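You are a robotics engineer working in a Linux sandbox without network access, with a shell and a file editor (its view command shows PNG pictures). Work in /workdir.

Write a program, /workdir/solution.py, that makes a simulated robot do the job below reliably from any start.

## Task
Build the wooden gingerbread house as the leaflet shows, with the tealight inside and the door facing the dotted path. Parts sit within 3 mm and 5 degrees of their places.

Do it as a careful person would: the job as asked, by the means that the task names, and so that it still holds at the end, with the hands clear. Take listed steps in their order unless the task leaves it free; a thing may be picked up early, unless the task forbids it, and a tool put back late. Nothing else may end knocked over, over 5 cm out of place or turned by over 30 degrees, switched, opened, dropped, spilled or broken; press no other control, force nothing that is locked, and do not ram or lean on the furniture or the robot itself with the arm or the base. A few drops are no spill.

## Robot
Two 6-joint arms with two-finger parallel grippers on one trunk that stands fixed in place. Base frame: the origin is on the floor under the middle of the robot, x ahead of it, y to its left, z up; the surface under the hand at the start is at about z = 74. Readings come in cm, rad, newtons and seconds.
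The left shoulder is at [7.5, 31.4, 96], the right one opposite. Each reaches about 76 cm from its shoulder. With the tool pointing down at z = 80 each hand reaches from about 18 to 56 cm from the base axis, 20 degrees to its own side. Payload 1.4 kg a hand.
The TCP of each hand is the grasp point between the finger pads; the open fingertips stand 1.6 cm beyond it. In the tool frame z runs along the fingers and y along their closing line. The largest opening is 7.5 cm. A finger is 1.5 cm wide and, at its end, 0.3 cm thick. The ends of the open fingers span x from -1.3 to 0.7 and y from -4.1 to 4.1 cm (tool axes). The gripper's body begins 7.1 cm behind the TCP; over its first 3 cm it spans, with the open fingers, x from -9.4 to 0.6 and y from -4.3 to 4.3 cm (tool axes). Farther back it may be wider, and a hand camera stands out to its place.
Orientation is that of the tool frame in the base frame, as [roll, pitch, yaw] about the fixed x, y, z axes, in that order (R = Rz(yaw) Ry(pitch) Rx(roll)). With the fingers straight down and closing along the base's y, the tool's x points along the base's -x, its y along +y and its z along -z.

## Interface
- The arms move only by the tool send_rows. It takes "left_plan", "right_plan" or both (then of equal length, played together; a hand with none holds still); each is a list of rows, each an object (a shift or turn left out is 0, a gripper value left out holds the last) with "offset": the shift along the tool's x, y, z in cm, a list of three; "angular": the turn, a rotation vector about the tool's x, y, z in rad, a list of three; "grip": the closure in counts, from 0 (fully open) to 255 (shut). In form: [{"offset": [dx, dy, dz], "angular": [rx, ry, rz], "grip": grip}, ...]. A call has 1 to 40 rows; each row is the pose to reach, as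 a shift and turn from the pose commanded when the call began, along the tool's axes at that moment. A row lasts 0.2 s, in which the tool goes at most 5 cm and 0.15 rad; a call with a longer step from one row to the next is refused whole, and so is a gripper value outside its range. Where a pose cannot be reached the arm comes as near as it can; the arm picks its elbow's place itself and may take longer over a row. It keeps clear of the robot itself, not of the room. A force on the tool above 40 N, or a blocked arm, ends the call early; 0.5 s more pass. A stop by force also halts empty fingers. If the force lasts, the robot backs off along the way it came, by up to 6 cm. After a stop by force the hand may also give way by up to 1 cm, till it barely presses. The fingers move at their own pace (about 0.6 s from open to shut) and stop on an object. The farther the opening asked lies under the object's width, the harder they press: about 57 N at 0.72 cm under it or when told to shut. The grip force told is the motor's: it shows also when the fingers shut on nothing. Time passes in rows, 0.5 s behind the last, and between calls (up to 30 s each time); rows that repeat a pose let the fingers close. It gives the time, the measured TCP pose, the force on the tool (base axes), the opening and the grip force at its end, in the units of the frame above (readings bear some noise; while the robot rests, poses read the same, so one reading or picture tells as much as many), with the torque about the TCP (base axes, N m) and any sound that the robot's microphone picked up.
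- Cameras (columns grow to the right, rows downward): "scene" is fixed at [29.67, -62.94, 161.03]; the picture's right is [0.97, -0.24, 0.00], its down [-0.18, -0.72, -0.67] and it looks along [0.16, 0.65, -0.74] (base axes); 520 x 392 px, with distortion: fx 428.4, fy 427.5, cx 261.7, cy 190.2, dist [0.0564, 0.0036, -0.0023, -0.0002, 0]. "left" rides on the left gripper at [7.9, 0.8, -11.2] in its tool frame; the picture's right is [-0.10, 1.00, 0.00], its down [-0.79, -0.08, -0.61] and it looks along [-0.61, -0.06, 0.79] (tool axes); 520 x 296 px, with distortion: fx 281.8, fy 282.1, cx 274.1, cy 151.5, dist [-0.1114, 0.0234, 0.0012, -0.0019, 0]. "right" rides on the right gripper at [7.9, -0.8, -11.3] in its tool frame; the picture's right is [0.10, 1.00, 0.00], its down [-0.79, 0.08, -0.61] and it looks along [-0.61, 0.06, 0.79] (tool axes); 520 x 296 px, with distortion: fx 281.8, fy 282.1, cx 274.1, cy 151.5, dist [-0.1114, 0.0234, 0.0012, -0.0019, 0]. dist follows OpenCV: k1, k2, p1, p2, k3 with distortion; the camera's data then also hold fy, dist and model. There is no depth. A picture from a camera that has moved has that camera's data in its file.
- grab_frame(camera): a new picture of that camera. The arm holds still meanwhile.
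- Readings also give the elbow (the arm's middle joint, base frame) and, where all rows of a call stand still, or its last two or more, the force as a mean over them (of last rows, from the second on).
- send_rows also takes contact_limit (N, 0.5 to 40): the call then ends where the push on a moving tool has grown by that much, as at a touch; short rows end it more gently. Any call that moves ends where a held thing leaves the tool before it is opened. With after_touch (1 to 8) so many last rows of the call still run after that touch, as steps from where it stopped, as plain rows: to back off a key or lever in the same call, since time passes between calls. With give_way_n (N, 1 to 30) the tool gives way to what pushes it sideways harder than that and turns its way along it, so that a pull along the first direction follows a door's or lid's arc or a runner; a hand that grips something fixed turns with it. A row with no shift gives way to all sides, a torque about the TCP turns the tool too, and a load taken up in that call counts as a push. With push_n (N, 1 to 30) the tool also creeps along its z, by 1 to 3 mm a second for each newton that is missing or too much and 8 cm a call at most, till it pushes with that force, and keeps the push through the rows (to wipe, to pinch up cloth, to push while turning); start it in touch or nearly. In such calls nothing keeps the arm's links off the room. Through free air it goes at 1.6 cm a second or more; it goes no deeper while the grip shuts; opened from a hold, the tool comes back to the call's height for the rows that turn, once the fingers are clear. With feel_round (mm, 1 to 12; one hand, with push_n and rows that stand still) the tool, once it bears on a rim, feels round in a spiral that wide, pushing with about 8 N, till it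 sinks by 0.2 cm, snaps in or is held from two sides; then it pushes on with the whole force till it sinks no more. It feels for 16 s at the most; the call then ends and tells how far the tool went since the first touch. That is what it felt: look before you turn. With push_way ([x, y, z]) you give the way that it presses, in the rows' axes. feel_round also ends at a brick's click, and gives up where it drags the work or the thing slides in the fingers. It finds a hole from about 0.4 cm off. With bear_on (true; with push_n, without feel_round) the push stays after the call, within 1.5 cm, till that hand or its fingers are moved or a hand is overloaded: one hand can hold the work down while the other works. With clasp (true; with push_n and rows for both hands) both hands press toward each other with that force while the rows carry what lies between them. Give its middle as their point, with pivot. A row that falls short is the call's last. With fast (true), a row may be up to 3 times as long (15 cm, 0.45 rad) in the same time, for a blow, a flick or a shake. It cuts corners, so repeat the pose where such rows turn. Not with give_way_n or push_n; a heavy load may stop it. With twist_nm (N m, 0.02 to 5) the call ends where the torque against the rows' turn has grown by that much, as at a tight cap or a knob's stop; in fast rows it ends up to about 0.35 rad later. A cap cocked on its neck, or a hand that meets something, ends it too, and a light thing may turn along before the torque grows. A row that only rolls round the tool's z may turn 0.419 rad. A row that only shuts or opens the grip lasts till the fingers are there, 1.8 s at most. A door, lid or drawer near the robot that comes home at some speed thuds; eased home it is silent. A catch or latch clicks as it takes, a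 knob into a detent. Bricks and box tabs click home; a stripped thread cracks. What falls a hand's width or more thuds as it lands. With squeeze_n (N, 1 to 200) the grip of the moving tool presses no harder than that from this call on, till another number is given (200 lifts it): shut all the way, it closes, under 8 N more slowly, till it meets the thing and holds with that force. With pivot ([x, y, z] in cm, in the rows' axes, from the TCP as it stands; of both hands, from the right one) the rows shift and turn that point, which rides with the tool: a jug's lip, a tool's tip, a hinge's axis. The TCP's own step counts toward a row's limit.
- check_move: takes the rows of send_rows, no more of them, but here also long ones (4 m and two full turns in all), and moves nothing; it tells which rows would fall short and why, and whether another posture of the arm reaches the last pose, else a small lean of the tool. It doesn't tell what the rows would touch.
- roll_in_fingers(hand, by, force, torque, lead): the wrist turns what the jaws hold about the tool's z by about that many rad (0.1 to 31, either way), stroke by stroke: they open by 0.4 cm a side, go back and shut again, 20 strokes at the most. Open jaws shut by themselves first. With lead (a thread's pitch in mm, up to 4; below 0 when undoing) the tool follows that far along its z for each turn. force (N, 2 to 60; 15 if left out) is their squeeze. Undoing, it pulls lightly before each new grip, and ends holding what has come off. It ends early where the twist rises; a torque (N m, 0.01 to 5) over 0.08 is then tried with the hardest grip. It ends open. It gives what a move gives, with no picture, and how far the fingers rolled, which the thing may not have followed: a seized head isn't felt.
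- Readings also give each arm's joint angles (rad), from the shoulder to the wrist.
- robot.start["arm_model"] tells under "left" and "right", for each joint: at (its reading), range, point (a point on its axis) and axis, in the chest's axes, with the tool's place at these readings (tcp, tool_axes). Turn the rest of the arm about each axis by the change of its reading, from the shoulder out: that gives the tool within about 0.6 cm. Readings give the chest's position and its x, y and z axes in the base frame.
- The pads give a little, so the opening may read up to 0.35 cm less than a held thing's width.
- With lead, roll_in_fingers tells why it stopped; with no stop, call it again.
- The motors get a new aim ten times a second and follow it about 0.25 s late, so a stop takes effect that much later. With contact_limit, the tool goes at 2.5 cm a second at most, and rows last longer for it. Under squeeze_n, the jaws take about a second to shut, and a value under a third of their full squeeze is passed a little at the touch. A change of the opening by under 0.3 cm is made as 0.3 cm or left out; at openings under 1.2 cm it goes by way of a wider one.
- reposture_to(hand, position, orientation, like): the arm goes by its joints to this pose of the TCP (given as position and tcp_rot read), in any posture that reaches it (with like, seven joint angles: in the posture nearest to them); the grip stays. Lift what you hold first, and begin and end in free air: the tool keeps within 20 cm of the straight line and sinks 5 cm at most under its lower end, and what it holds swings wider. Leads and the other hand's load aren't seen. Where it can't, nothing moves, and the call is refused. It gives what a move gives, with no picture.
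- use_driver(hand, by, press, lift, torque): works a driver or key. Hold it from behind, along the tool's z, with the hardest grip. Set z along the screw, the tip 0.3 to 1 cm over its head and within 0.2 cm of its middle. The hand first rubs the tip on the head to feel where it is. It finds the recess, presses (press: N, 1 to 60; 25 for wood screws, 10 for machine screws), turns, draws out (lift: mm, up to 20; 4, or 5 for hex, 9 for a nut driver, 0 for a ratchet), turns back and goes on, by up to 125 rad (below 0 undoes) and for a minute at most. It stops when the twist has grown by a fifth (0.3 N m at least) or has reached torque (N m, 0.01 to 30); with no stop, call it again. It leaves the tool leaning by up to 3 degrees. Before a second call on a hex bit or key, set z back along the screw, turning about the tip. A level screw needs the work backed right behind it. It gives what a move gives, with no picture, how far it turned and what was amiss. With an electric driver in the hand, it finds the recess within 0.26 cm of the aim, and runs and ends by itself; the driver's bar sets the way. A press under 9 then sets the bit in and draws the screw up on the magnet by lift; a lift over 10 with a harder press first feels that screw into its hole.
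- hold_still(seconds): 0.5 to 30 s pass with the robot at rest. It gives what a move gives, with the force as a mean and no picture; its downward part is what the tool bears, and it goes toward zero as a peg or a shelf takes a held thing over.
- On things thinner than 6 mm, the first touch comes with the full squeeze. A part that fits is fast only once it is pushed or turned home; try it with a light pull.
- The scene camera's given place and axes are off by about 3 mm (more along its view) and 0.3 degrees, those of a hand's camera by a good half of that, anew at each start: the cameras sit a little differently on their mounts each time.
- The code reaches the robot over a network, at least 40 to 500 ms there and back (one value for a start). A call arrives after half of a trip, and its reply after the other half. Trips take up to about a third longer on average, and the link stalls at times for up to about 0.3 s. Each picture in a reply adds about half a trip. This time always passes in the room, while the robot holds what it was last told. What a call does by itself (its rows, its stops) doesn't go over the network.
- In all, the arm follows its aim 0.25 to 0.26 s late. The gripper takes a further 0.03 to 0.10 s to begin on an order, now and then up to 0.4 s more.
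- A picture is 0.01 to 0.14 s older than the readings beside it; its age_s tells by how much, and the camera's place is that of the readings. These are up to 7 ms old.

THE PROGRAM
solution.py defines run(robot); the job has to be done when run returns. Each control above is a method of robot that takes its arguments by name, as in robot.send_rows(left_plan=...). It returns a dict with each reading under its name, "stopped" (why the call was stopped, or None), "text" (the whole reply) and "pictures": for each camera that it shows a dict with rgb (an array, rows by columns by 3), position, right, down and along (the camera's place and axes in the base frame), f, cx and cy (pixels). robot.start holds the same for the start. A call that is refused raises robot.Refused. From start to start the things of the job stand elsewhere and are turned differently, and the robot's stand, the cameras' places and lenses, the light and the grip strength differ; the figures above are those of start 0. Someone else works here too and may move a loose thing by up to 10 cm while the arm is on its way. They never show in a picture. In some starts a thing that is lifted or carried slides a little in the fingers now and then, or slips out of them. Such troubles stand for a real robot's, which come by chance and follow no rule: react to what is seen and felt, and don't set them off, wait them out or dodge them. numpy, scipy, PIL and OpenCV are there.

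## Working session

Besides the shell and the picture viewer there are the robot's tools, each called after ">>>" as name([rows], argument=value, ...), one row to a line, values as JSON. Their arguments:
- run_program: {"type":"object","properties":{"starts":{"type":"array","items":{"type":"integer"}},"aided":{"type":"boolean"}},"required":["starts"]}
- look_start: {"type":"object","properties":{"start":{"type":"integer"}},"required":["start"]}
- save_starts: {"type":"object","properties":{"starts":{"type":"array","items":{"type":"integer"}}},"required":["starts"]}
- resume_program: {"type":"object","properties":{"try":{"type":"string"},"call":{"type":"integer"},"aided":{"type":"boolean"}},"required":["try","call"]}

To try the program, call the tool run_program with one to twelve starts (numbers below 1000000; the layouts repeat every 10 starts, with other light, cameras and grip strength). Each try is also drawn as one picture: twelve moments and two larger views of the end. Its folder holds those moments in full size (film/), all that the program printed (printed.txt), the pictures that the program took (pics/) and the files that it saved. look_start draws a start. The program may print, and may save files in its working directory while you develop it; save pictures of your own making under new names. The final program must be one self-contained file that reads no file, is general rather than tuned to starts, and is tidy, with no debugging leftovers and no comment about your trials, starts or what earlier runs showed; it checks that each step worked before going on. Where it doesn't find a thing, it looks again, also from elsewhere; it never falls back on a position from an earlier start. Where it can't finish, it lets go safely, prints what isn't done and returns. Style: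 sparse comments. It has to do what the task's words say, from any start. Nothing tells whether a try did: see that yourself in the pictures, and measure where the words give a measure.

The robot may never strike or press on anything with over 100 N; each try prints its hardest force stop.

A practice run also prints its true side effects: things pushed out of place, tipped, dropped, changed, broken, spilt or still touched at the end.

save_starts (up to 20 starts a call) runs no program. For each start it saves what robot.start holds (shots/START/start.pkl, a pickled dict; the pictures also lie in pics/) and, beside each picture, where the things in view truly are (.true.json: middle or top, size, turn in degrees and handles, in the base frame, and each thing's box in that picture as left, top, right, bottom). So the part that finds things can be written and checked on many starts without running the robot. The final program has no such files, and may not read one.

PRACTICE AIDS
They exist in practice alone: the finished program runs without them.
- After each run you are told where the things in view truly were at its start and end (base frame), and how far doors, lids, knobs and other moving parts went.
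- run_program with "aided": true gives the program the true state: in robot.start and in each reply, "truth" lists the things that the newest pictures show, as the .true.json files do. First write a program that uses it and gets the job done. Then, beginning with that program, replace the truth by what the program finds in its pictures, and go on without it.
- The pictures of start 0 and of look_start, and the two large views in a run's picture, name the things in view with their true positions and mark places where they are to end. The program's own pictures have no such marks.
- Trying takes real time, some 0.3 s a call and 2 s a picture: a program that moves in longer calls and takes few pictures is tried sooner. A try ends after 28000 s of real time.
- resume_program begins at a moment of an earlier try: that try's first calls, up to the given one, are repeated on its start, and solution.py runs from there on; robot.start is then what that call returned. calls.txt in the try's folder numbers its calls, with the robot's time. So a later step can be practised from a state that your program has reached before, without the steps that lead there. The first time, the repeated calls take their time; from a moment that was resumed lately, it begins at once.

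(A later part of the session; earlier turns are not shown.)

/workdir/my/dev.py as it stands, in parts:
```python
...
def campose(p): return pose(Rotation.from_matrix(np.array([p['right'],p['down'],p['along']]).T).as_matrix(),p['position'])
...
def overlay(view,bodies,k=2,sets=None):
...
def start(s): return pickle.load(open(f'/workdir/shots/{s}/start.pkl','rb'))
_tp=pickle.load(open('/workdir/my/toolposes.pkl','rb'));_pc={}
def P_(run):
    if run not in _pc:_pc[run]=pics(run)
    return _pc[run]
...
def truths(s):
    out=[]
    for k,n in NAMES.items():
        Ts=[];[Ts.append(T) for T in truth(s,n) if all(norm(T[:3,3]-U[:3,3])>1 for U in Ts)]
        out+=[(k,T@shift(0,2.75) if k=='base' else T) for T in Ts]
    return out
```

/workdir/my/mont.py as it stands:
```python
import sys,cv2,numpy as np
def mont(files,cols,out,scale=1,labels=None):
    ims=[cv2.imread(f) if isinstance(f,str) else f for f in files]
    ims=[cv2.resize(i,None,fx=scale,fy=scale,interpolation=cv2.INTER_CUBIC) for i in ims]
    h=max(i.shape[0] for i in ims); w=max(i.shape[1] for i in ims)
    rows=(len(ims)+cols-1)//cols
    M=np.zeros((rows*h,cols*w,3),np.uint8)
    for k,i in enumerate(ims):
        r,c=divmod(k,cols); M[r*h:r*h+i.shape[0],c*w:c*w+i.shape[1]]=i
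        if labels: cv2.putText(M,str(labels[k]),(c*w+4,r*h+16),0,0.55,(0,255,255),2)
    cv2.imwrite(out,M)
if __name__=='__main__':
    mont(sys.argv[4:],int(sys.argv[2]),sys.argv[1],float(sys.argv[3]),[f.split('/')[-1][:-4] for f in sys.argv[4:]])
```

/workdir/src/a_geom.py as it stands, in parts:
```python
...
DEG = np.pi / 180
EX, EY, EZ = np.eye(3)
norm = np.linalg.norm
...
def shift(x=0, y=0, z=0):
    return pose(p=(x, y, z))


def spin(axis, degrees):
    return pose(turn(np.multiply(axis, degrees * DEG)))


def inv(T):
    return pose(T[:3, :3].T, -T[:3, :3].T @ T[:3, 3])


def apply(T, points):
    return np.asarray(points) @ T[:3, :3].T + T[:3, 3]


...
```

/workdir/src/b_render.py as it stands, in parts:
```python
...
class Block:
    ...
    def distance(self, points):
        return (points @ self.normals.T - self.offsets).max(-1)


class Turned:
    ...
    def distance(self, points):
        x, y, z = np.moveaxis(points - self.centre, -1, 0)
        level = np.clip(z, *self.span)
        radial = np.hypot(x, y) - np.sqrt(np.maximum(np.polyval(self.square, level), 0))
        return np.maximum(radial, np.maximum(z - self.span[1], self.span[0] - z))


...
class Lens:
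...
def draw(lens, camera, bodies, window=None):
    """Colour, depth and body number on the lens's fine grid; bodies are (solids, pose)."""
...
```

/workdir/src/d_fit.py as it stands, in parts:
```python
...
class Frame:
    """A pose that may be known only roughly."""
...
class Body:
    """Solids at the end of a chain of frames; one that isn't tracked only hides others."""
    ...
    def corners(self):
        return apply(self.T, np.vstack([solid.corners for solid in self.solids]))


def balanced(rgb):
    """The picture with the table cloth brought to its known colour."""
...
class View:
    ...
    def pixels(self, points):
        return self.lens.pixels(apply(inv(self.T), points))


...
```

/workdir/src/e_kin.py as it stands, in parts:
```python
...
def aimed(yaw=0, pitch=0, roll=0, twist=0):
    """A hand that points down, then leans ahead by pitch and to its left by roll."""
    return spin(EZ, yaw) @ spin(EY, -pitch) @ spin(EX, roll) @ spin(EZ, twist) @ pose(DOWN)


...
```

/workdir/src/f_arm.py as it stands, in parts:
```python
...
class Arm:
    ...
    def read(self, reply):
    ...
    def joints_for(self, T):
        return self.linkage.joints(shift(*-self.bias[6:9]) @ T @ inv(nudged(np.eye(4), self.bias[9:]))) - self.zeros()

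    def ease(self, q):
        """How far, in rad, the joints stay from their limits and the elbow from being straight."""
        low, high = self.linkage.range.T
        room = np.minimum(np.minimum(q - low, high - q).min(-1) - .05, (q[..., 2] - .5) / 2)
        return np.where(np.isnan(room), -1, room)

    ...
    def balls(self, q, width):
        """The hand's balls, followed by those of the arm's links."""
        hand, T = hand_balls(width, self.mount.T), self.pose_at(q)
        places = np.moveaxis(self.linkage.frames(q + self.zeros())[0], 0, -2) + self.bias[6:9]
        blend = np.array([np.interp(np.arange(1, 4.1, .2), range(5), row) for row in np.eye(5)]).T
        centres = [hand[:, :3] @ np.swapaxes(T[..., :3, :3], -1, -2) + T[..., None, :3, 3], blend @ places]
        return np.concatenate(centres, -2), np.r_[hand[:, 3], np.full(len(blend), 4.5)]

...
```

```bash
cd /workdir; cat > src/g_plan.py <<'E'


# ---------------------------------------------------------------- planning grips and ways

TABLE = 74.
ROUND = ('tealight', 'chimney', 'fir', 'lamp post')
WALLS = ('side wall', 'window gable', 'door gable')
RIDGE = FLOOR + APEX + .15
# The leaflet's order: part, its place on the base, and how deep it goes down along its own z.
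STEPS = [('tealight', shift(z=FLOOR), .55),
         *(('side wall', shift(side * HALF_WIDTH, 0, FLOOR) @ spin(EZ, 90), 6) for side in SIDES),
         ('window gable', shift(0, HALF_LENGTH, FLOOR), 6), ('door gable', shift(0, -HALF_LENGTH, FLOOR), 6),
         *(('roof panel', shift(z=FLOOR + APEX) @ spin(EZ, yaw) @ spin(EY, SLOPE) @ shift(4.58), 1.1)
           for yaw in (0, 180)),
         ('ridge bar', shift(z=RIDGE), 1.55), ('chimney', shift(z=RIDGE + 1.05), 1.45),
         ('lamp post', shift(*LAMP_PEG, FLOOR), 1.25), *(('fir', shift(*at, FLOOR), 1.25) for at in FIR_PEGS)]
# Where the fingertips end on each part, and how wide it is there.
PINCH = {'tealight': (.75, 3.75), 'side wall': (3.8, .6), 'window gable': (10.7, .58), 'door gable': (10.7, .58),
         'roof panel': (.8, 1.85), 'ridge bar': (1.25, .96), 'chimney': (1.3, 2.58), 'fir': (1.2, 3.2),
         'lamp post': (.55, 2.2)}
BACK_OFF = 3.5


def opening(name):
    return PINCH[name][1] + 1.6


class Grips:
    """The ways to hold a part. Those of one family differ only by a symmetry of the part."""

    def __init__(self, name):
        low = PINCH[name][0]
        pitches, yaws, places, tips, period = range(0, 56, 5), range(0, 360, 15), [0], [0], 15
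        if name == 'side wall':
            pitches, yaws, places, tips, period = range(10, 61, 5), (90, 270), (-1.5, 0, 1.5), range(-8, 9, 2), 180
        elif name in WALLS:
            pitches, yaws, period = range(0, 76, 3), (90, 270), 180
        elif name not in ROUND:
            period = 180 if name == 'ridge bar' else 360
        options = list(itertools.product(pitches, yaws, places, tips))
        families = [(pitch, yaw % period, place) for pitch, yaw, place, tip in options]
        self.family = np.unique(families, axis=0, return_inverse=True)[1].ravel()
        held, taken, cost = [], [], []
        for pitch, yaw, place, tip in options:
            height = low + .25 * np.cos(pitch * DEG) + .4 * np.sin(pitch * DEG)
            held.append(spin(EZ, yaw - 90 * (name == 'side wall')) @ shift(place, 0, height)
                        @ aimed(0, pitch) @ shift(-.15, 0, -1.35))
            # A wall can lean a little in its slot, to meet a hand that is at the end of its reach.
            taken.append(spin(EX, tip) @ held[-1])
            cost.append(.002 * pitch + .05 * abs(place) + .04 * abs(tip))
        self.held, self.taken, self.cost = np.array(held), np.array(taken), np.array(cost)

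    def pair(self, first, second):
        """The best grip of the first scores with the best of its family among the second."""
        total = np.minimum(first[:, None], second) + .1 * (first[:, None] + second) - self.cost[:, None]
        total[(self.family[:, None] != self.family) | (np.minimum(first[:, None], second) < 0)] = -np.inf
        best = np.unravel_index(total.argmax(), total.shape)
        return total[best], self.taken[best[0]], self.held[best[1]]


def filling(solids):
    """Points all through the boxes round these solids."""
    grids = [itertools.product(*(np.linspace(a, b, int(b - a) + 2)
                                 for a, b in zip(solid.corners.min(0), solid.corners.max(0)))) for solid in solids]
    return np.array(list(itertools.chain(*grids)))


def clearances(centres, radii, bodies, enough=2.5):
    """How far each ball stays from the table and the bodies."""
    shape = centres.shape[:-1]
    centres, radii = centres.reshape(-1, 3), np.broadcast_to(radii, shape).ravel()
    room = np.minimum(centres[:, 2] - TABLE - radii, enough)

    def around(corners, points, reach):
        low, high = corners.min(0), corners.max(0)
        return (abs(points - (low + high) / 2) - (high - low) / 2).max(1) < reach

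    for body in bodies:
        near = np.flatnonzero(around(body.corners(), centres, radii + enough))
        local = apply(inv(body.T), centres[near])
        for solid in body.solids if len(near) else ():
            close = around(solid.corners, local, radii[near] + room[near])
            room[near[close]] = np.minimum(room[near[close]], solid.distance(local[close]) - radii[near[close]])
    return room.reshape(shape)


def roominess(arm, q, width, bodies):
    """Clearance as a share of what is wanted: little at the fingertips, more toward the wrist."""
    centres, radii = arm.balls(q, width)
    tips = apply(inv(arm.T), arm.balls(arm.q, width)[0]) - (0, 0, 1.6)
    wanted = np.minimum(.2 + .08 * np.hypot(tips[:, 0], tips[:, 2]), 1.6)
    return (clearances(centres, radii, bodies) / wanted).min(-1)


def grip_scores(arm, name, tools, lift, bodies):
    """Rates tool poses at a part, with the way in and the lift; below zero won't do."""
    raised = tools.copy()
    raised[:, :3, 3] += lift
    q = arm.joints_for(np.array([tools, tools @ shift(z=-BACK_OFF / 2), tools @ shift(z=-BACK_OFF), raised]))
    score = np.minimum(arm.ease(q).min(0) / .15, 1)
    fine = score >= 0
    if fine.any():
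        room = roominess(arm, q[:, fine], opening(name), bodies).min(0)
        score[fine] = np.minimum(score[fine], np.minimum(room - .3, 1)) + .1 * score[fine]
        score[np.flatnonzero(fine)[room < .3]] = -1
    return score


def apart(arm, q, other):
    """The gap between an arm at these readings and the other arm as it stands."""
    (mine, my_radii), (theirs, their_radii) = arm.balls(q, arm.width), other.balls(other.q, other.width)
    mine, my_radii = mine[..., my_radii > .9, :], my_radii[my_radii > .9]
    theirs, their_radii = theirs[their_radii > .9], their_radii[their_radii > .9]
    return (norm(mine[..., None, :] - theirs, axis=-1) - my_radii[:, None] - their_radii).min((-2, -1))
E
cat >> my/dev.py <<'E'
class FakeRobot:
    class Refused(Exception): pass
    def __init__(s,n): s.start=start(n)
    def reposture_to(s,**k): return s.start
def pr(T):
    z=T[:3,2];return 'lean %2.0f az %4.0f'%(np.arccos(-z[2])/DEG,np.arctan2(z[1],z[0])/DEG)
E
cat > /tmp/t1.py <<'E'
exec(open('/workdir/my/dev.py').read())
G={n:Grips(n) for n in PINCH};print({n:len(g.held) for n,g in G.items()})
for s in range(10):
    R=FakeRobot(s);arms=[Arm(R,h) for h in('left','right')]
    things=[(k,Body(SHAPES[k],Frame(T))) for k,T in truths(s)];base=things[0][1];left=things[2:];out=[]
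    t=time.time()
    for name,seat,depth in STEPS:
        best=None;goal=base.T@seat
        for k,b in left:
            if k!=name: continue
            obs=[x for _,x in things if x is not b]
            for a in arms:
                p=grip_scores(a,name,b.T@G[name].taken,EZ*2.2,obs);q=grip_scores(a,name,goal@G[name].held,goal[:3,2]*(depth+1),obs)
                r=G[name].pair(p,q)
                if best is None or r[0]>best[0]: best=(*r,a,b,p.max(),q.max())
        sc,tk,hd,a,b,pm,qm=best
        out.append('%s %s'%(name[:4],'%s%.2f p%2.0f'%(a.side[0],sc,np.arccos(-hd[2,2])/DEG)+('t%.0f'%(np.arcsin(abs(tk[1,2]))/DEG) if name=='side wall' else '') if sc>-9 else 'NONE(%.1f,%.1f)'%(pm,qm)))
        b.chain[0].T=goal;left=[(k,x) for k,x in left if x is not b]
    print(s,base.T[:2,3],len(things),' | '.join(out),'%.0fs'%(time.time()-t))
E
export OMP_NUM_THREADS=1 OPENBLAS_NUM_THREADS=1; python3 /tmp/t1.py
```

```text
{'tealight': 288, 'side wall': 594, 'window gable': 52, 'door gable': 52, 'roof panel': 288, 'ridge bar': 288, 'chimney': 288, 'fir': 288, 'lamp post': 288}
0 [60.43  2.69] 14 teal r1.09 p45 | side l0.07 p50t3 | side l1.17 p35t2 | wind l1.21 p57 | door l1.24 p39 | roof r1.27 p25 | roof NONE(-6.7,1.1) | ridg NONE(-6.7,1.1) | chim r1.22 p50 | lamp l1.24 p40 | fir r1.25 p35 | fir l1.23 p45 2sTraceback (most recent call last):
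  File "/tmp/t1.py", line 16, in <module>
    sc,tk,hd,a,b,pm,qm=best
    ^^^^^^^^^^^^^^^^^^
TypeError: cannot unpack non-iterable NoneType object
```

```bash
cd /workdir; cat > /tmp/t0.py <<'E'
exec(open('/workdir/my/dev.py').read())
from collections import Counter
want=Counter([s[0] for s in STEPS]+['base','holder'])
for s in range(10): print(s,dict(want-Counter(k for k,T in truths(s))))
E
python3 /tmp/t0.py; cat > solution.py <<'E'
def run(robot):
    pass
E
```

```text
0 {}
1 {'holder': 1}
2 {}
3 {}
4 {}
5 {}
6 {'holder': 1}
7 {}
8 {}
9 {}
```

```bash
cd /workdir; python3 - <<'E'
s=open('my/dev.py').read()
s=s.replace("""    return out
class Fake""","""    if not any(k=='holder' for k,T in out): out.insert(1,('holder',[T for k,T in out if k=='window gable'][0]@shift(-5.75,-2.4,-.8)))
    return out
class Fake""")
open('my/dev.py','w').write(s)
s=open('/tmp/t1.py').read()
s=s.replace("best=None;","best=None;why='';").replace("                if best is None","                why+='%s%.1f/%.1f '%(a.side[0],max(p.max(),-1),max(q.max(),-1))\n                if best is None").replace("'NONE(%.1f,%.1f)'%(pm,qm)","'NONE(%s)'%why")
open('/tmp/t1.py','w').write(s)
E
export OMP_NUM_THREADS=1 OPENBLAS_NUM_THREADS=1; python3 /tmp/t1.py
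```

```text
{'tealight': 288, 'side wall': 594, 'window gable': 52, 'door gable': 52, 'roof panel': 288, 'ridge bar': 288, 'chimney': 288, 'fir': 288, 'lamp post': 288}
0 [60.43  2.69] 14 teal r1.09 p45 | side l0.07 p50t3 | side l1.17 p35t2 | wind l1.21 p57 | door l1.24 p39 | roof r1.27 p25 | roof NONE(l-1.0/1.1 r1.1/-1.0 ) | ridg NONE(l-1.0/1.1 r1.1/1.1 ) | chim r1.22 p50 | lamp l1.24 p40 | fir r1.25 p35 | fir l1.23 p45 2s
1 [55.03  2.61] 14 teal r1.09 p45 | side l1.17 p35t2 | side l1.17 p35t2 | wind l1.23 p45 | door l1.27 p24 | roof r1.32 p 0 | roof NONE(l-0.1/1.1 r1.1/-1.0 ) | ridg r1.24 p40 | chim r1.24 p40 | lamp l1.24 p40 | fir l1.25 p35 | fir l1.23 p45 3s
2 [51.91  1.82] 14 teal l1.25 p20 | side l1.17 p35t2 | side l1.17 p35t2 | wind l1.24 p39 | door l1.28 p21 | roof r1.32 p 0 | roof NONE(l-1.0/1.1 r1.1/-1.0 ) | ridg r1.25 p35 | chim r1.23 p45 | lamp l1.24 p40 | fir l1.25 p35 | fir l1.23 p45 3s
3 [53.34  2.29] 14 teal l1.14 p20 | side l1.01 p35t5 | side l1.04 p20t6 | wind l1.23 p45 | door l1.25 p33 | roof r1.32 p 0 | roof NONE(l-1.0/1.1 r1.1/0.8 ) | ridg r1.23 p45 | chim r1.25 p35 | lamp l1.32 p 0 | fir r1.25 p35 | fir l1.23 p45 3s
4 [59.84  3.34] 14 teal l1.09 p45 | side l1.09 p50t1 | side l1.17 p35t2 | wind l1.21 p57 | door l1.25 p36 | roof r1.27 p25 | roof NONE(l-1.0/1.1 r1.1/-1.0 ) | ridg r0.24 p55 | chim r1.11 p50 | lamp l1.24 p40 | fir r1.25 p35 | fir l1.23 p45 2s
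5 [53.15  3.4 ] 14 teal l1.25 p20 | side l1.09 p35t3 | side l1.04 p20t6 | wind l1.24 p42 | door l1.26 p30 | roof r1.32 p 0 | roof NONE(l0.9/1.1 r1.1/-1.0 ) | ridg r1.25 p35 | chim r1.25 p35 | lamp l1.24 p40 | fir l1.25 p35 | fir l1.23 p45 3s
6 [57.55  3.3 ] 14 teal l1.09 p45 | side l1.08 p40t3 | side l1.17 p35t2 | wind l1.22 p51 | door l1.26 p30 | roof r1.29 p15 | roof NONE(l-1.0/1.1 r1.1/-1.0 ) | ridg r1.23 p45 | chim r1.22 p50 | lamp l1.24 p40 | fir r1.25 p35 | fir l1.23 p45 3s
7 [51.75  0.25] 14 teal l1.25 p20 | side l1.17 p35t2 | side l1.17 p35t2 | wind l1.24 p42 | door l1.27 p27 | roof r1.32 p 0 | roof NONE(l-0.2/1.1 r1.1/1.1 ) | ridg r1.25 p35 | chim r1.23 p45 | lamp l1.24 p40 | fir l1.24 p40 | fir l1.23 p45 3s
8 [52.04 13.04] 14 teal l1.25 p20 | side l1.17 p35t2 | side l1.17 p35t2 | wind l1.25 p36 | door l1.26 p30 | roof r1.32 p 0 | roof l0.22 p50 | ridg r0.78 p50 | chim r1.23 p45 | lamp l1.24 p40 | fir l1.25 p35 | fir l1.23 p45 3s
9 [60.31  1.82] 14 teal r1.09 p45 | side l1.15 p45t1 | side l1.17 p35t2 | wind l1.21 p57 | door l1.25 p36 | roof r1.32 p 0 | roof NONE(l-1.0/1.1 r1.1/-1.0 ) | ridg r1.17 p45 | chim r1.23 p45 | lamp l1.24 p40 | fir l1.24 p40 | fir l1.23 p45 2s
```

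```bash
cd /workdir; cat > /tmp/t1.py <<'E'
exec(open('/workdir/my/dev.py').read())
np.set_printoptions(precision=0)
D=pickle.load(open('my/tp2.pkl','rb'))
def stats(pic,T,TT):
    L=Lens.of(pic);c,d,o=draw(L,T,[(SHAPES[k],U) for k,U in TT]);o=o[::2,::2];c=c[::2,::2]
    m=cv2.erode(((o==0)&(abs(c-SNOW).sum(2)<3)).astype(np.uint8),np.ones((5,5)))>0
    rgb=pic['rgb'].astype(float);v=rgb[m]
    if len(v)<200: return
    top=v[v.sum(1)>np.percentile(v.sum(1),55)];w=np.median(top,0)
    b=balanced(pic['rgb']);g=b[m].mean(0)/v.mean(0)
    print(w,'cloth-balanced',w*g,'cloth under white',np.array(CLOTH)/g*SNOW/w)
for r,s in (('007_start7',7),('007_start2',2)):
  TT=truths(s)
  for i in (0,1,3,5,8,16,19,20,21,22):
    print(r,i,D[r,i]['h'],end=' ');stats(P_(r)[i]['pic'],D[r,i]['T']@_tp[r,D[r,i]['h']],TT)
print()
for s in range(20):
    p=start(s)['pictures']['scene'];print(s,end=' ');stats(p,campose(p),truths(s))
E
python3 /tmp/t1.py; python3 my/mont.py my/a.png 5 0.6 $(for s in $(seq 0 19); do echo shots/$s/pics/000_scene.png; done)
```

```text
007_start7 0 left [200. 182. 156.] cloth-balanced [174. 171. 157.] cloth under white [ 89. 104. 108.]
007_start7 1 left [204. 186. 160.] cloth-balanced [179. 175. 160.] cloth under white [ 87. 102. 106.]
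007_start7 3 left [197. 181. 155.] cloth-balanced [161. 162. 149.] cloth under white [ 97. 110. 114.]
007_start7 5 left [204. 186. 160.] cloth-balanced [190. 190. 178.] cloth under white [82. 94. 95.]
007_start7 8 left [203. 185. 159.] cloth-balanced [176. 173. 161.] cloth under white [ 89. 103. 105.]
007_start7 16 left [199. 181. 154.] cloth-balanced [181. 180. 167.] cloth under white [ 86.  99. 102.]
007_start7 19 right [206. 177. 144.] cloth-balanced [206. 177. 144.] cloth under white [ 76. 101. 118.]
007_start7 20 right [217. 188. 154.] cloth-balanced [217. 188. 154.] cloth under white [ 72.  95. 110.]
007_start7 21 right [205. 177. 143.] cloth-balanced [205. 177. 143.] cloth under white [ 76. 101. 119.]
007_start7 22 right [211. 183. 149.] cloth-balanced [172. 167. 152.] cloth under white [ 91. 106. 111.]
007_start2 0 left [187. 177. 151.] cloth-balanced [173. 169. 156.] cloth under white [ 90. 105. 109.]
007_start2 1 left [175. 166. 141.] cloth-balanced [174. 172. 159.] cloth under white [ 90. 103. 107.]
007_start2 3 left [177. 169. 144.] cloth-balanced [158. 160. 149.] cloth under white [ 99. 111. 114.]
007_start2 5 left [178. 168. 143.] cloth-balanced [192. 194. 184.] cloth under white [81. 92. 92.]
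007_start2 8 left [189. 179. 153.] cloth-balanced [183. 180. 168.] cloth under white [ 85.  99. 101.]
007_start2 16 left [204. 194. 165.] cloth-balanced [190. 193. 184.] cloth under white [82. 92. 92.]
007_start2 19 right [192. 179. 152.] cloth-balanced [158. 162. 152.] cloth under white [ 99. 110. 112.]
007_start2 20 right [174. 162. 138.] cloth-balanced [178. 173. 159.] cloth under white [ 88. 103. 107.]
007_start2 21 right [184. 171. 145.] cloth-balanced [165. 164. 153.] cloth under white [ 94. 108. 111.]
007_start2 22 right [168. 156. 131.] cloth-balanced [163. 162. 147.] cloth under white [ 96. 110. 115.]

0 [200. 188. 158.] cloth-balanced [176. 173. 158.] cloth under white [ 89. 103. 107.]
1 [173. 165. 143.] cloth-balanced [186. 182. 168.] cloth under white [ 84.  98. 101.]
2 [195. 175. 146.] cloth-balanced [177. 172. 157.] cloth under white [ 88. 104. 108.]
3 [206. 190. 162.] cloth-balanced [180. 178. 164.] cloth under white [ 86. 100. 103.]
4 [205. 191. 162.] cloth-balanced [168. 165. 151.] cloth under white [ 93. 108. 112.]
5 [193. 178. 151.] cloth-balanced [166. 162. 147.] cloth under white [ 94. 110. 116.]
6 [215. 191. 152.] cloth-balanced [177. 172. 155.] cloth under white [ 88. 103. 109.]
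7 [199. 180. 153.] cloth-balanced [184. 181. 167.] cloth under white [ 85.  99. 102.]
8 [179. 162. 134.] cloth-balanced [168. 166. 152.] cloth under white [ 93. 107. 111.]
9 [190. 176. 149.] cloth-balanced [170. 166. 151.] cloth under white [ 92. 107. 112.]
10 [204. 182. 148.] cloth-balanced [170. 166. 151.] cloth under white [ 92. 107. 112.]
11 [249. 243. 226.] cloth-balanced [210. 222. 225.] cloth under white [74. 80. 75.]
12 [208. 189. 159.] cloth-balanced [175. 173. 159.] cloth under white [ 89. 103. 107.]
13 [186. 170. 142.] cloth-balanced [178. 177. 163.] cloth under white [ 88. 100. 104.]
14 [198. 186. 157.] cloth-balanced [174. 169. 154.] cloth under white [ 90. 105. 110.]
15 [191. 174. 146.] cloth-balanced [180. 175. 162.] cloth under white [ 87. 101. 105.]
16 [178. 163. 136.] cloth-balanced [174. 172. 158.] cloth under white [ 89. 104. 108.]
17 [211. 193. 164.] cloth-balanced [182. 181. 168.] cloth under white [ 85.  98. 101.]
18 [194. 180. 151.] cloth-balanced [170. 170. 157.] cloth under white [ 92. 105. 108.]
19 [190. 178. 148.] cloth-balanced [171. 168. 152.] cloth under white [ 91. 106. 112.]
```

View /workdir/my/a.png

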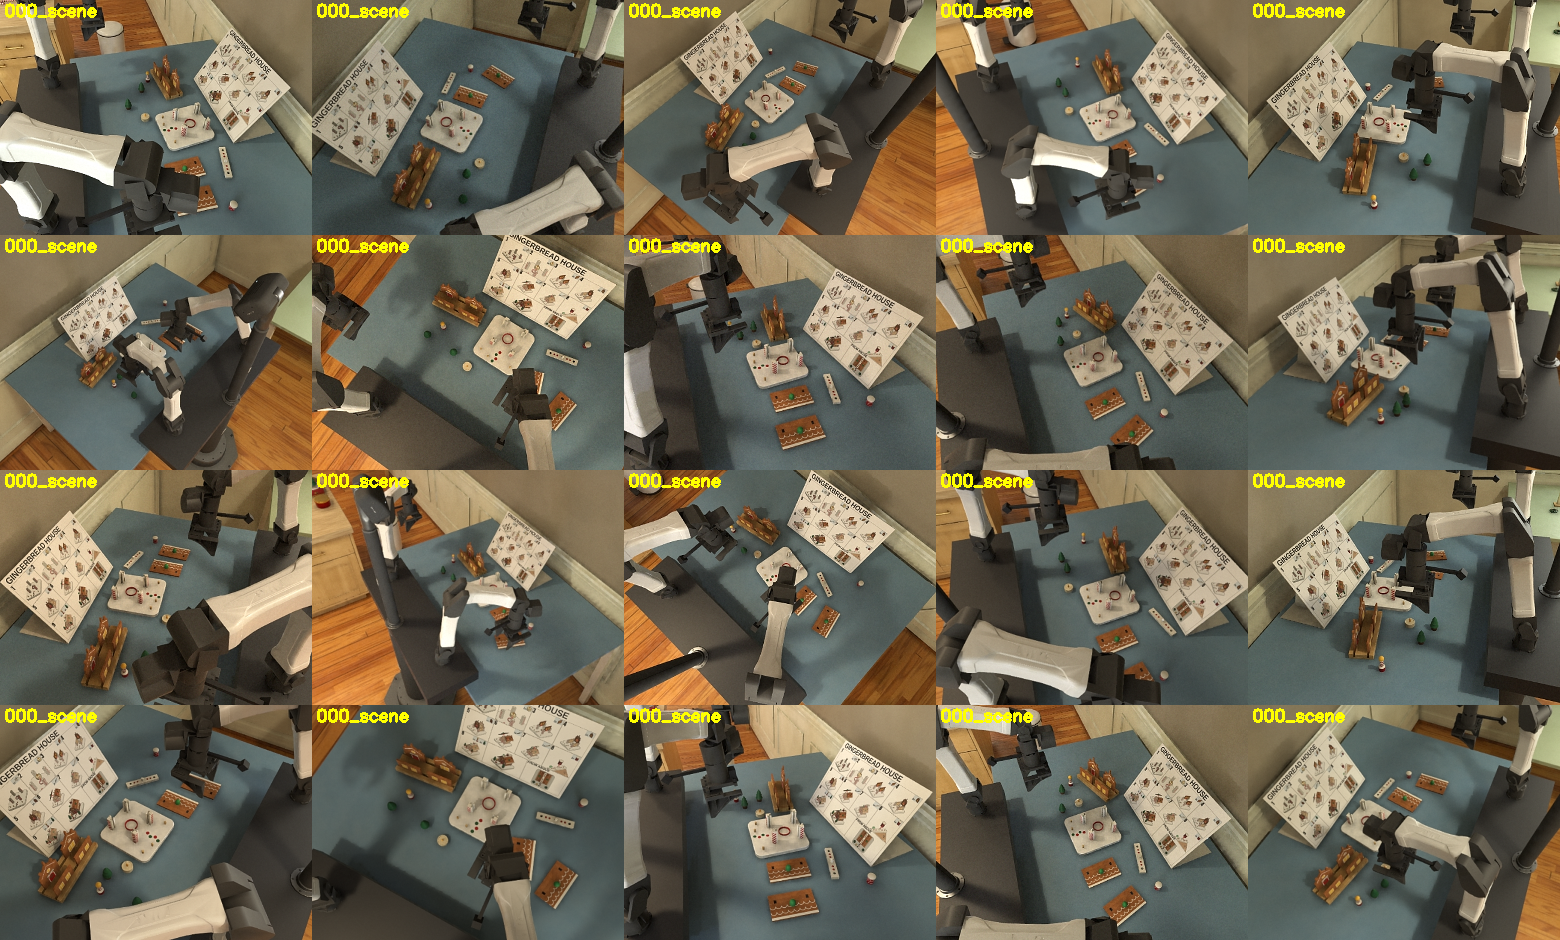

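```bash
cd /workdir; cat > /tmp/t1.py <<'E'
exec(open('/workdir/my/dev.py').read())
np.set_printoptions(precision=0)
D=pickle.load(open('my/tp2.pkl','rb'));acc={}
for (r,i),e in D.items():
    if e['err'][:3].max()>.07: continue
    TT=truths(int(r[-1]));pic=P_(r)[i]['pic'];T=e['T']@_tp[r,e['h']]
    H=[(FINGERS[k]+KNUCKLES[k],e['T']@shift(0,s*3.75)) for k,s in enumerate(SIDES)]+[(WRIST,e['T'])]
    c,d,o=draw(Lens.of(pic),T,[(SHAPES[k],U) for k,U in TT]+H);o=o[::2,::2];c=c[::2,::2]
    flat=(cv2.dilate(c,np.ones((3,3)))-cv2.erode(c,np.ones((3,3)))).sum(2)<25
    ch=np.round(c/c.sum(2,keepdims=True)*60).astype(int);key=(o+1)*10000+ch[...,0]*100+ch[...,1]
    for k in np.unique(key[flat]):
        m=flat&(key==k);n=k//10000-1
        if m.sum()>12 and n>=0: acc.setdefault((TT[n][0] if n<len(TT) else 'hand',k%10000),[]).append((np.median(pic['rgb'][m],0),np.median(c[m],0)))
for k,v in sorted(acc.items()):
    v=np.array(v)
    if len(v)>5: print(k[0],len(v),'seen',np.median(v[:,0],0),'drawn',np.median(v[:,1],0),'ratio',np.median(v[:,0]/v[:,1],0).round(2).tolist())
ims=[]
for s in (0,5,6,11):
    p=start(s)['pictures']['scene'];v=View(p,Frame(campose(p)));v.rgb=p['rgb'].astype(np.float32)
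    A=[Arm(FakeRobot(s),h) for h in('left','right')];im=np.ascontiguousarray(overlay(v,[Body([box((-12,14),(-42,42),(88,91),RED)],Frame(np.eye(4)))],1.5)[::-1,::-1])
    for a in A:
        c,r=a.balls(a.q,7.5)
        for x,rr in zip(c,r):
            if rr>1: cv2.circle(im,tuple((v.pixels(x)*1.5).astype(int).tolist()),int(1.5*rr*p['f']/norm(x-v.T[:3,3])),(0,255,0),1)
    ims.append(im)
mont(ims,2,'my/a.png')
E
python3 /tmp/t1.py
```

```text
base 13 seen [164. 152. 127.] drawn [178. 167. 150.] ratio [0.95, 0.91, 0.85]
base 31 seen [42. 71. 39.] drawn [35. 68. 41.] ratio [1.2, 1.04, 0.95]
base 11 seen [190. 137.  39.] drawn [187. 143.  45.] ratio [1.01, 0.95, 0.88]
base 52 seen [178. 165. 138.] drawn [190. 178. 160.] ratio [0.95, 0.93, 0.87]
base 37 seen [138. 104.  59.] drawn [133. 103.  61.] ratio [0.98, 0.98, 0.95]
base 13 seen [65. 18. 18.] drawn [80. 15. 18.] ratio [0.81, 1.18, 0.99]
base 37 seen [90. 27. 21.] drawn [92. 18. 17.] ratio [0.98, 1.5, 1.24]
base 47 seen [112.  31.  25.] drawn [99. 19. 18.] ratio [1.03, 1.37, 1.21]
base 22 seen [44. 88. 40.] drawn [41. 91. 46.] ratio [1.01, 0.96, 0.85]
base 24 seen [206. 186. 152.] drawn [200. 190. 172.] ratio [1.03, 0.98, 0.88]
base 17 seen [63. 35. 15.] drawn [40. 26. 18.] ratio [1.58, 1.35, 0.83]
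base 36 seen [132.  76.  36.] drawn [126.  74.  38.] ratio [1.04, 1.03, 0.95]
holder 54 seen [48. 44. 38.] drawn [39. 37. 36.] ratio [1.27, 1.22, 1.11]
holder 40 seen [107.  79.  44.] drawn [118.  90.  53.] ratio [0.86, 0.83, 0.79]
holder 12 seen [68. 51. 28.] drawn [53. 38. 19.] ratio [1.27, 1.34, 1.5]
holder 14 seen [36. 74. 32.] drawn [41. 90. 45.] ratio [0.82, 0.74, 0.63]
holder 11 seen [183. 160. 125.] drawn [200. 190. 172.] ratio [0.92, 0.84, 0.73]
holder 6 seen [49. 28. 11.] drawn [40. 26. 18.] ratio [1.23, 1.1, 0.61]
holder 22 seen [116.  68.  34.] drawn [126.  74.  38.] ratio [0.92, 0.92, 0.89]
tealight 54 seen [45. 42. 36.] drawn [40. 38. 37.] ratio [1.18, 1.1, 0.97]
tealight 32 seen [158. 138.  94.] drawn [180. 160. 118.] ratio [0.92, 0.88, 0.84]
tealight 27 seen [163. 111.  40.] drawn [166. 114.  41.] ratio [0.98, 0.98, 0.99]
```

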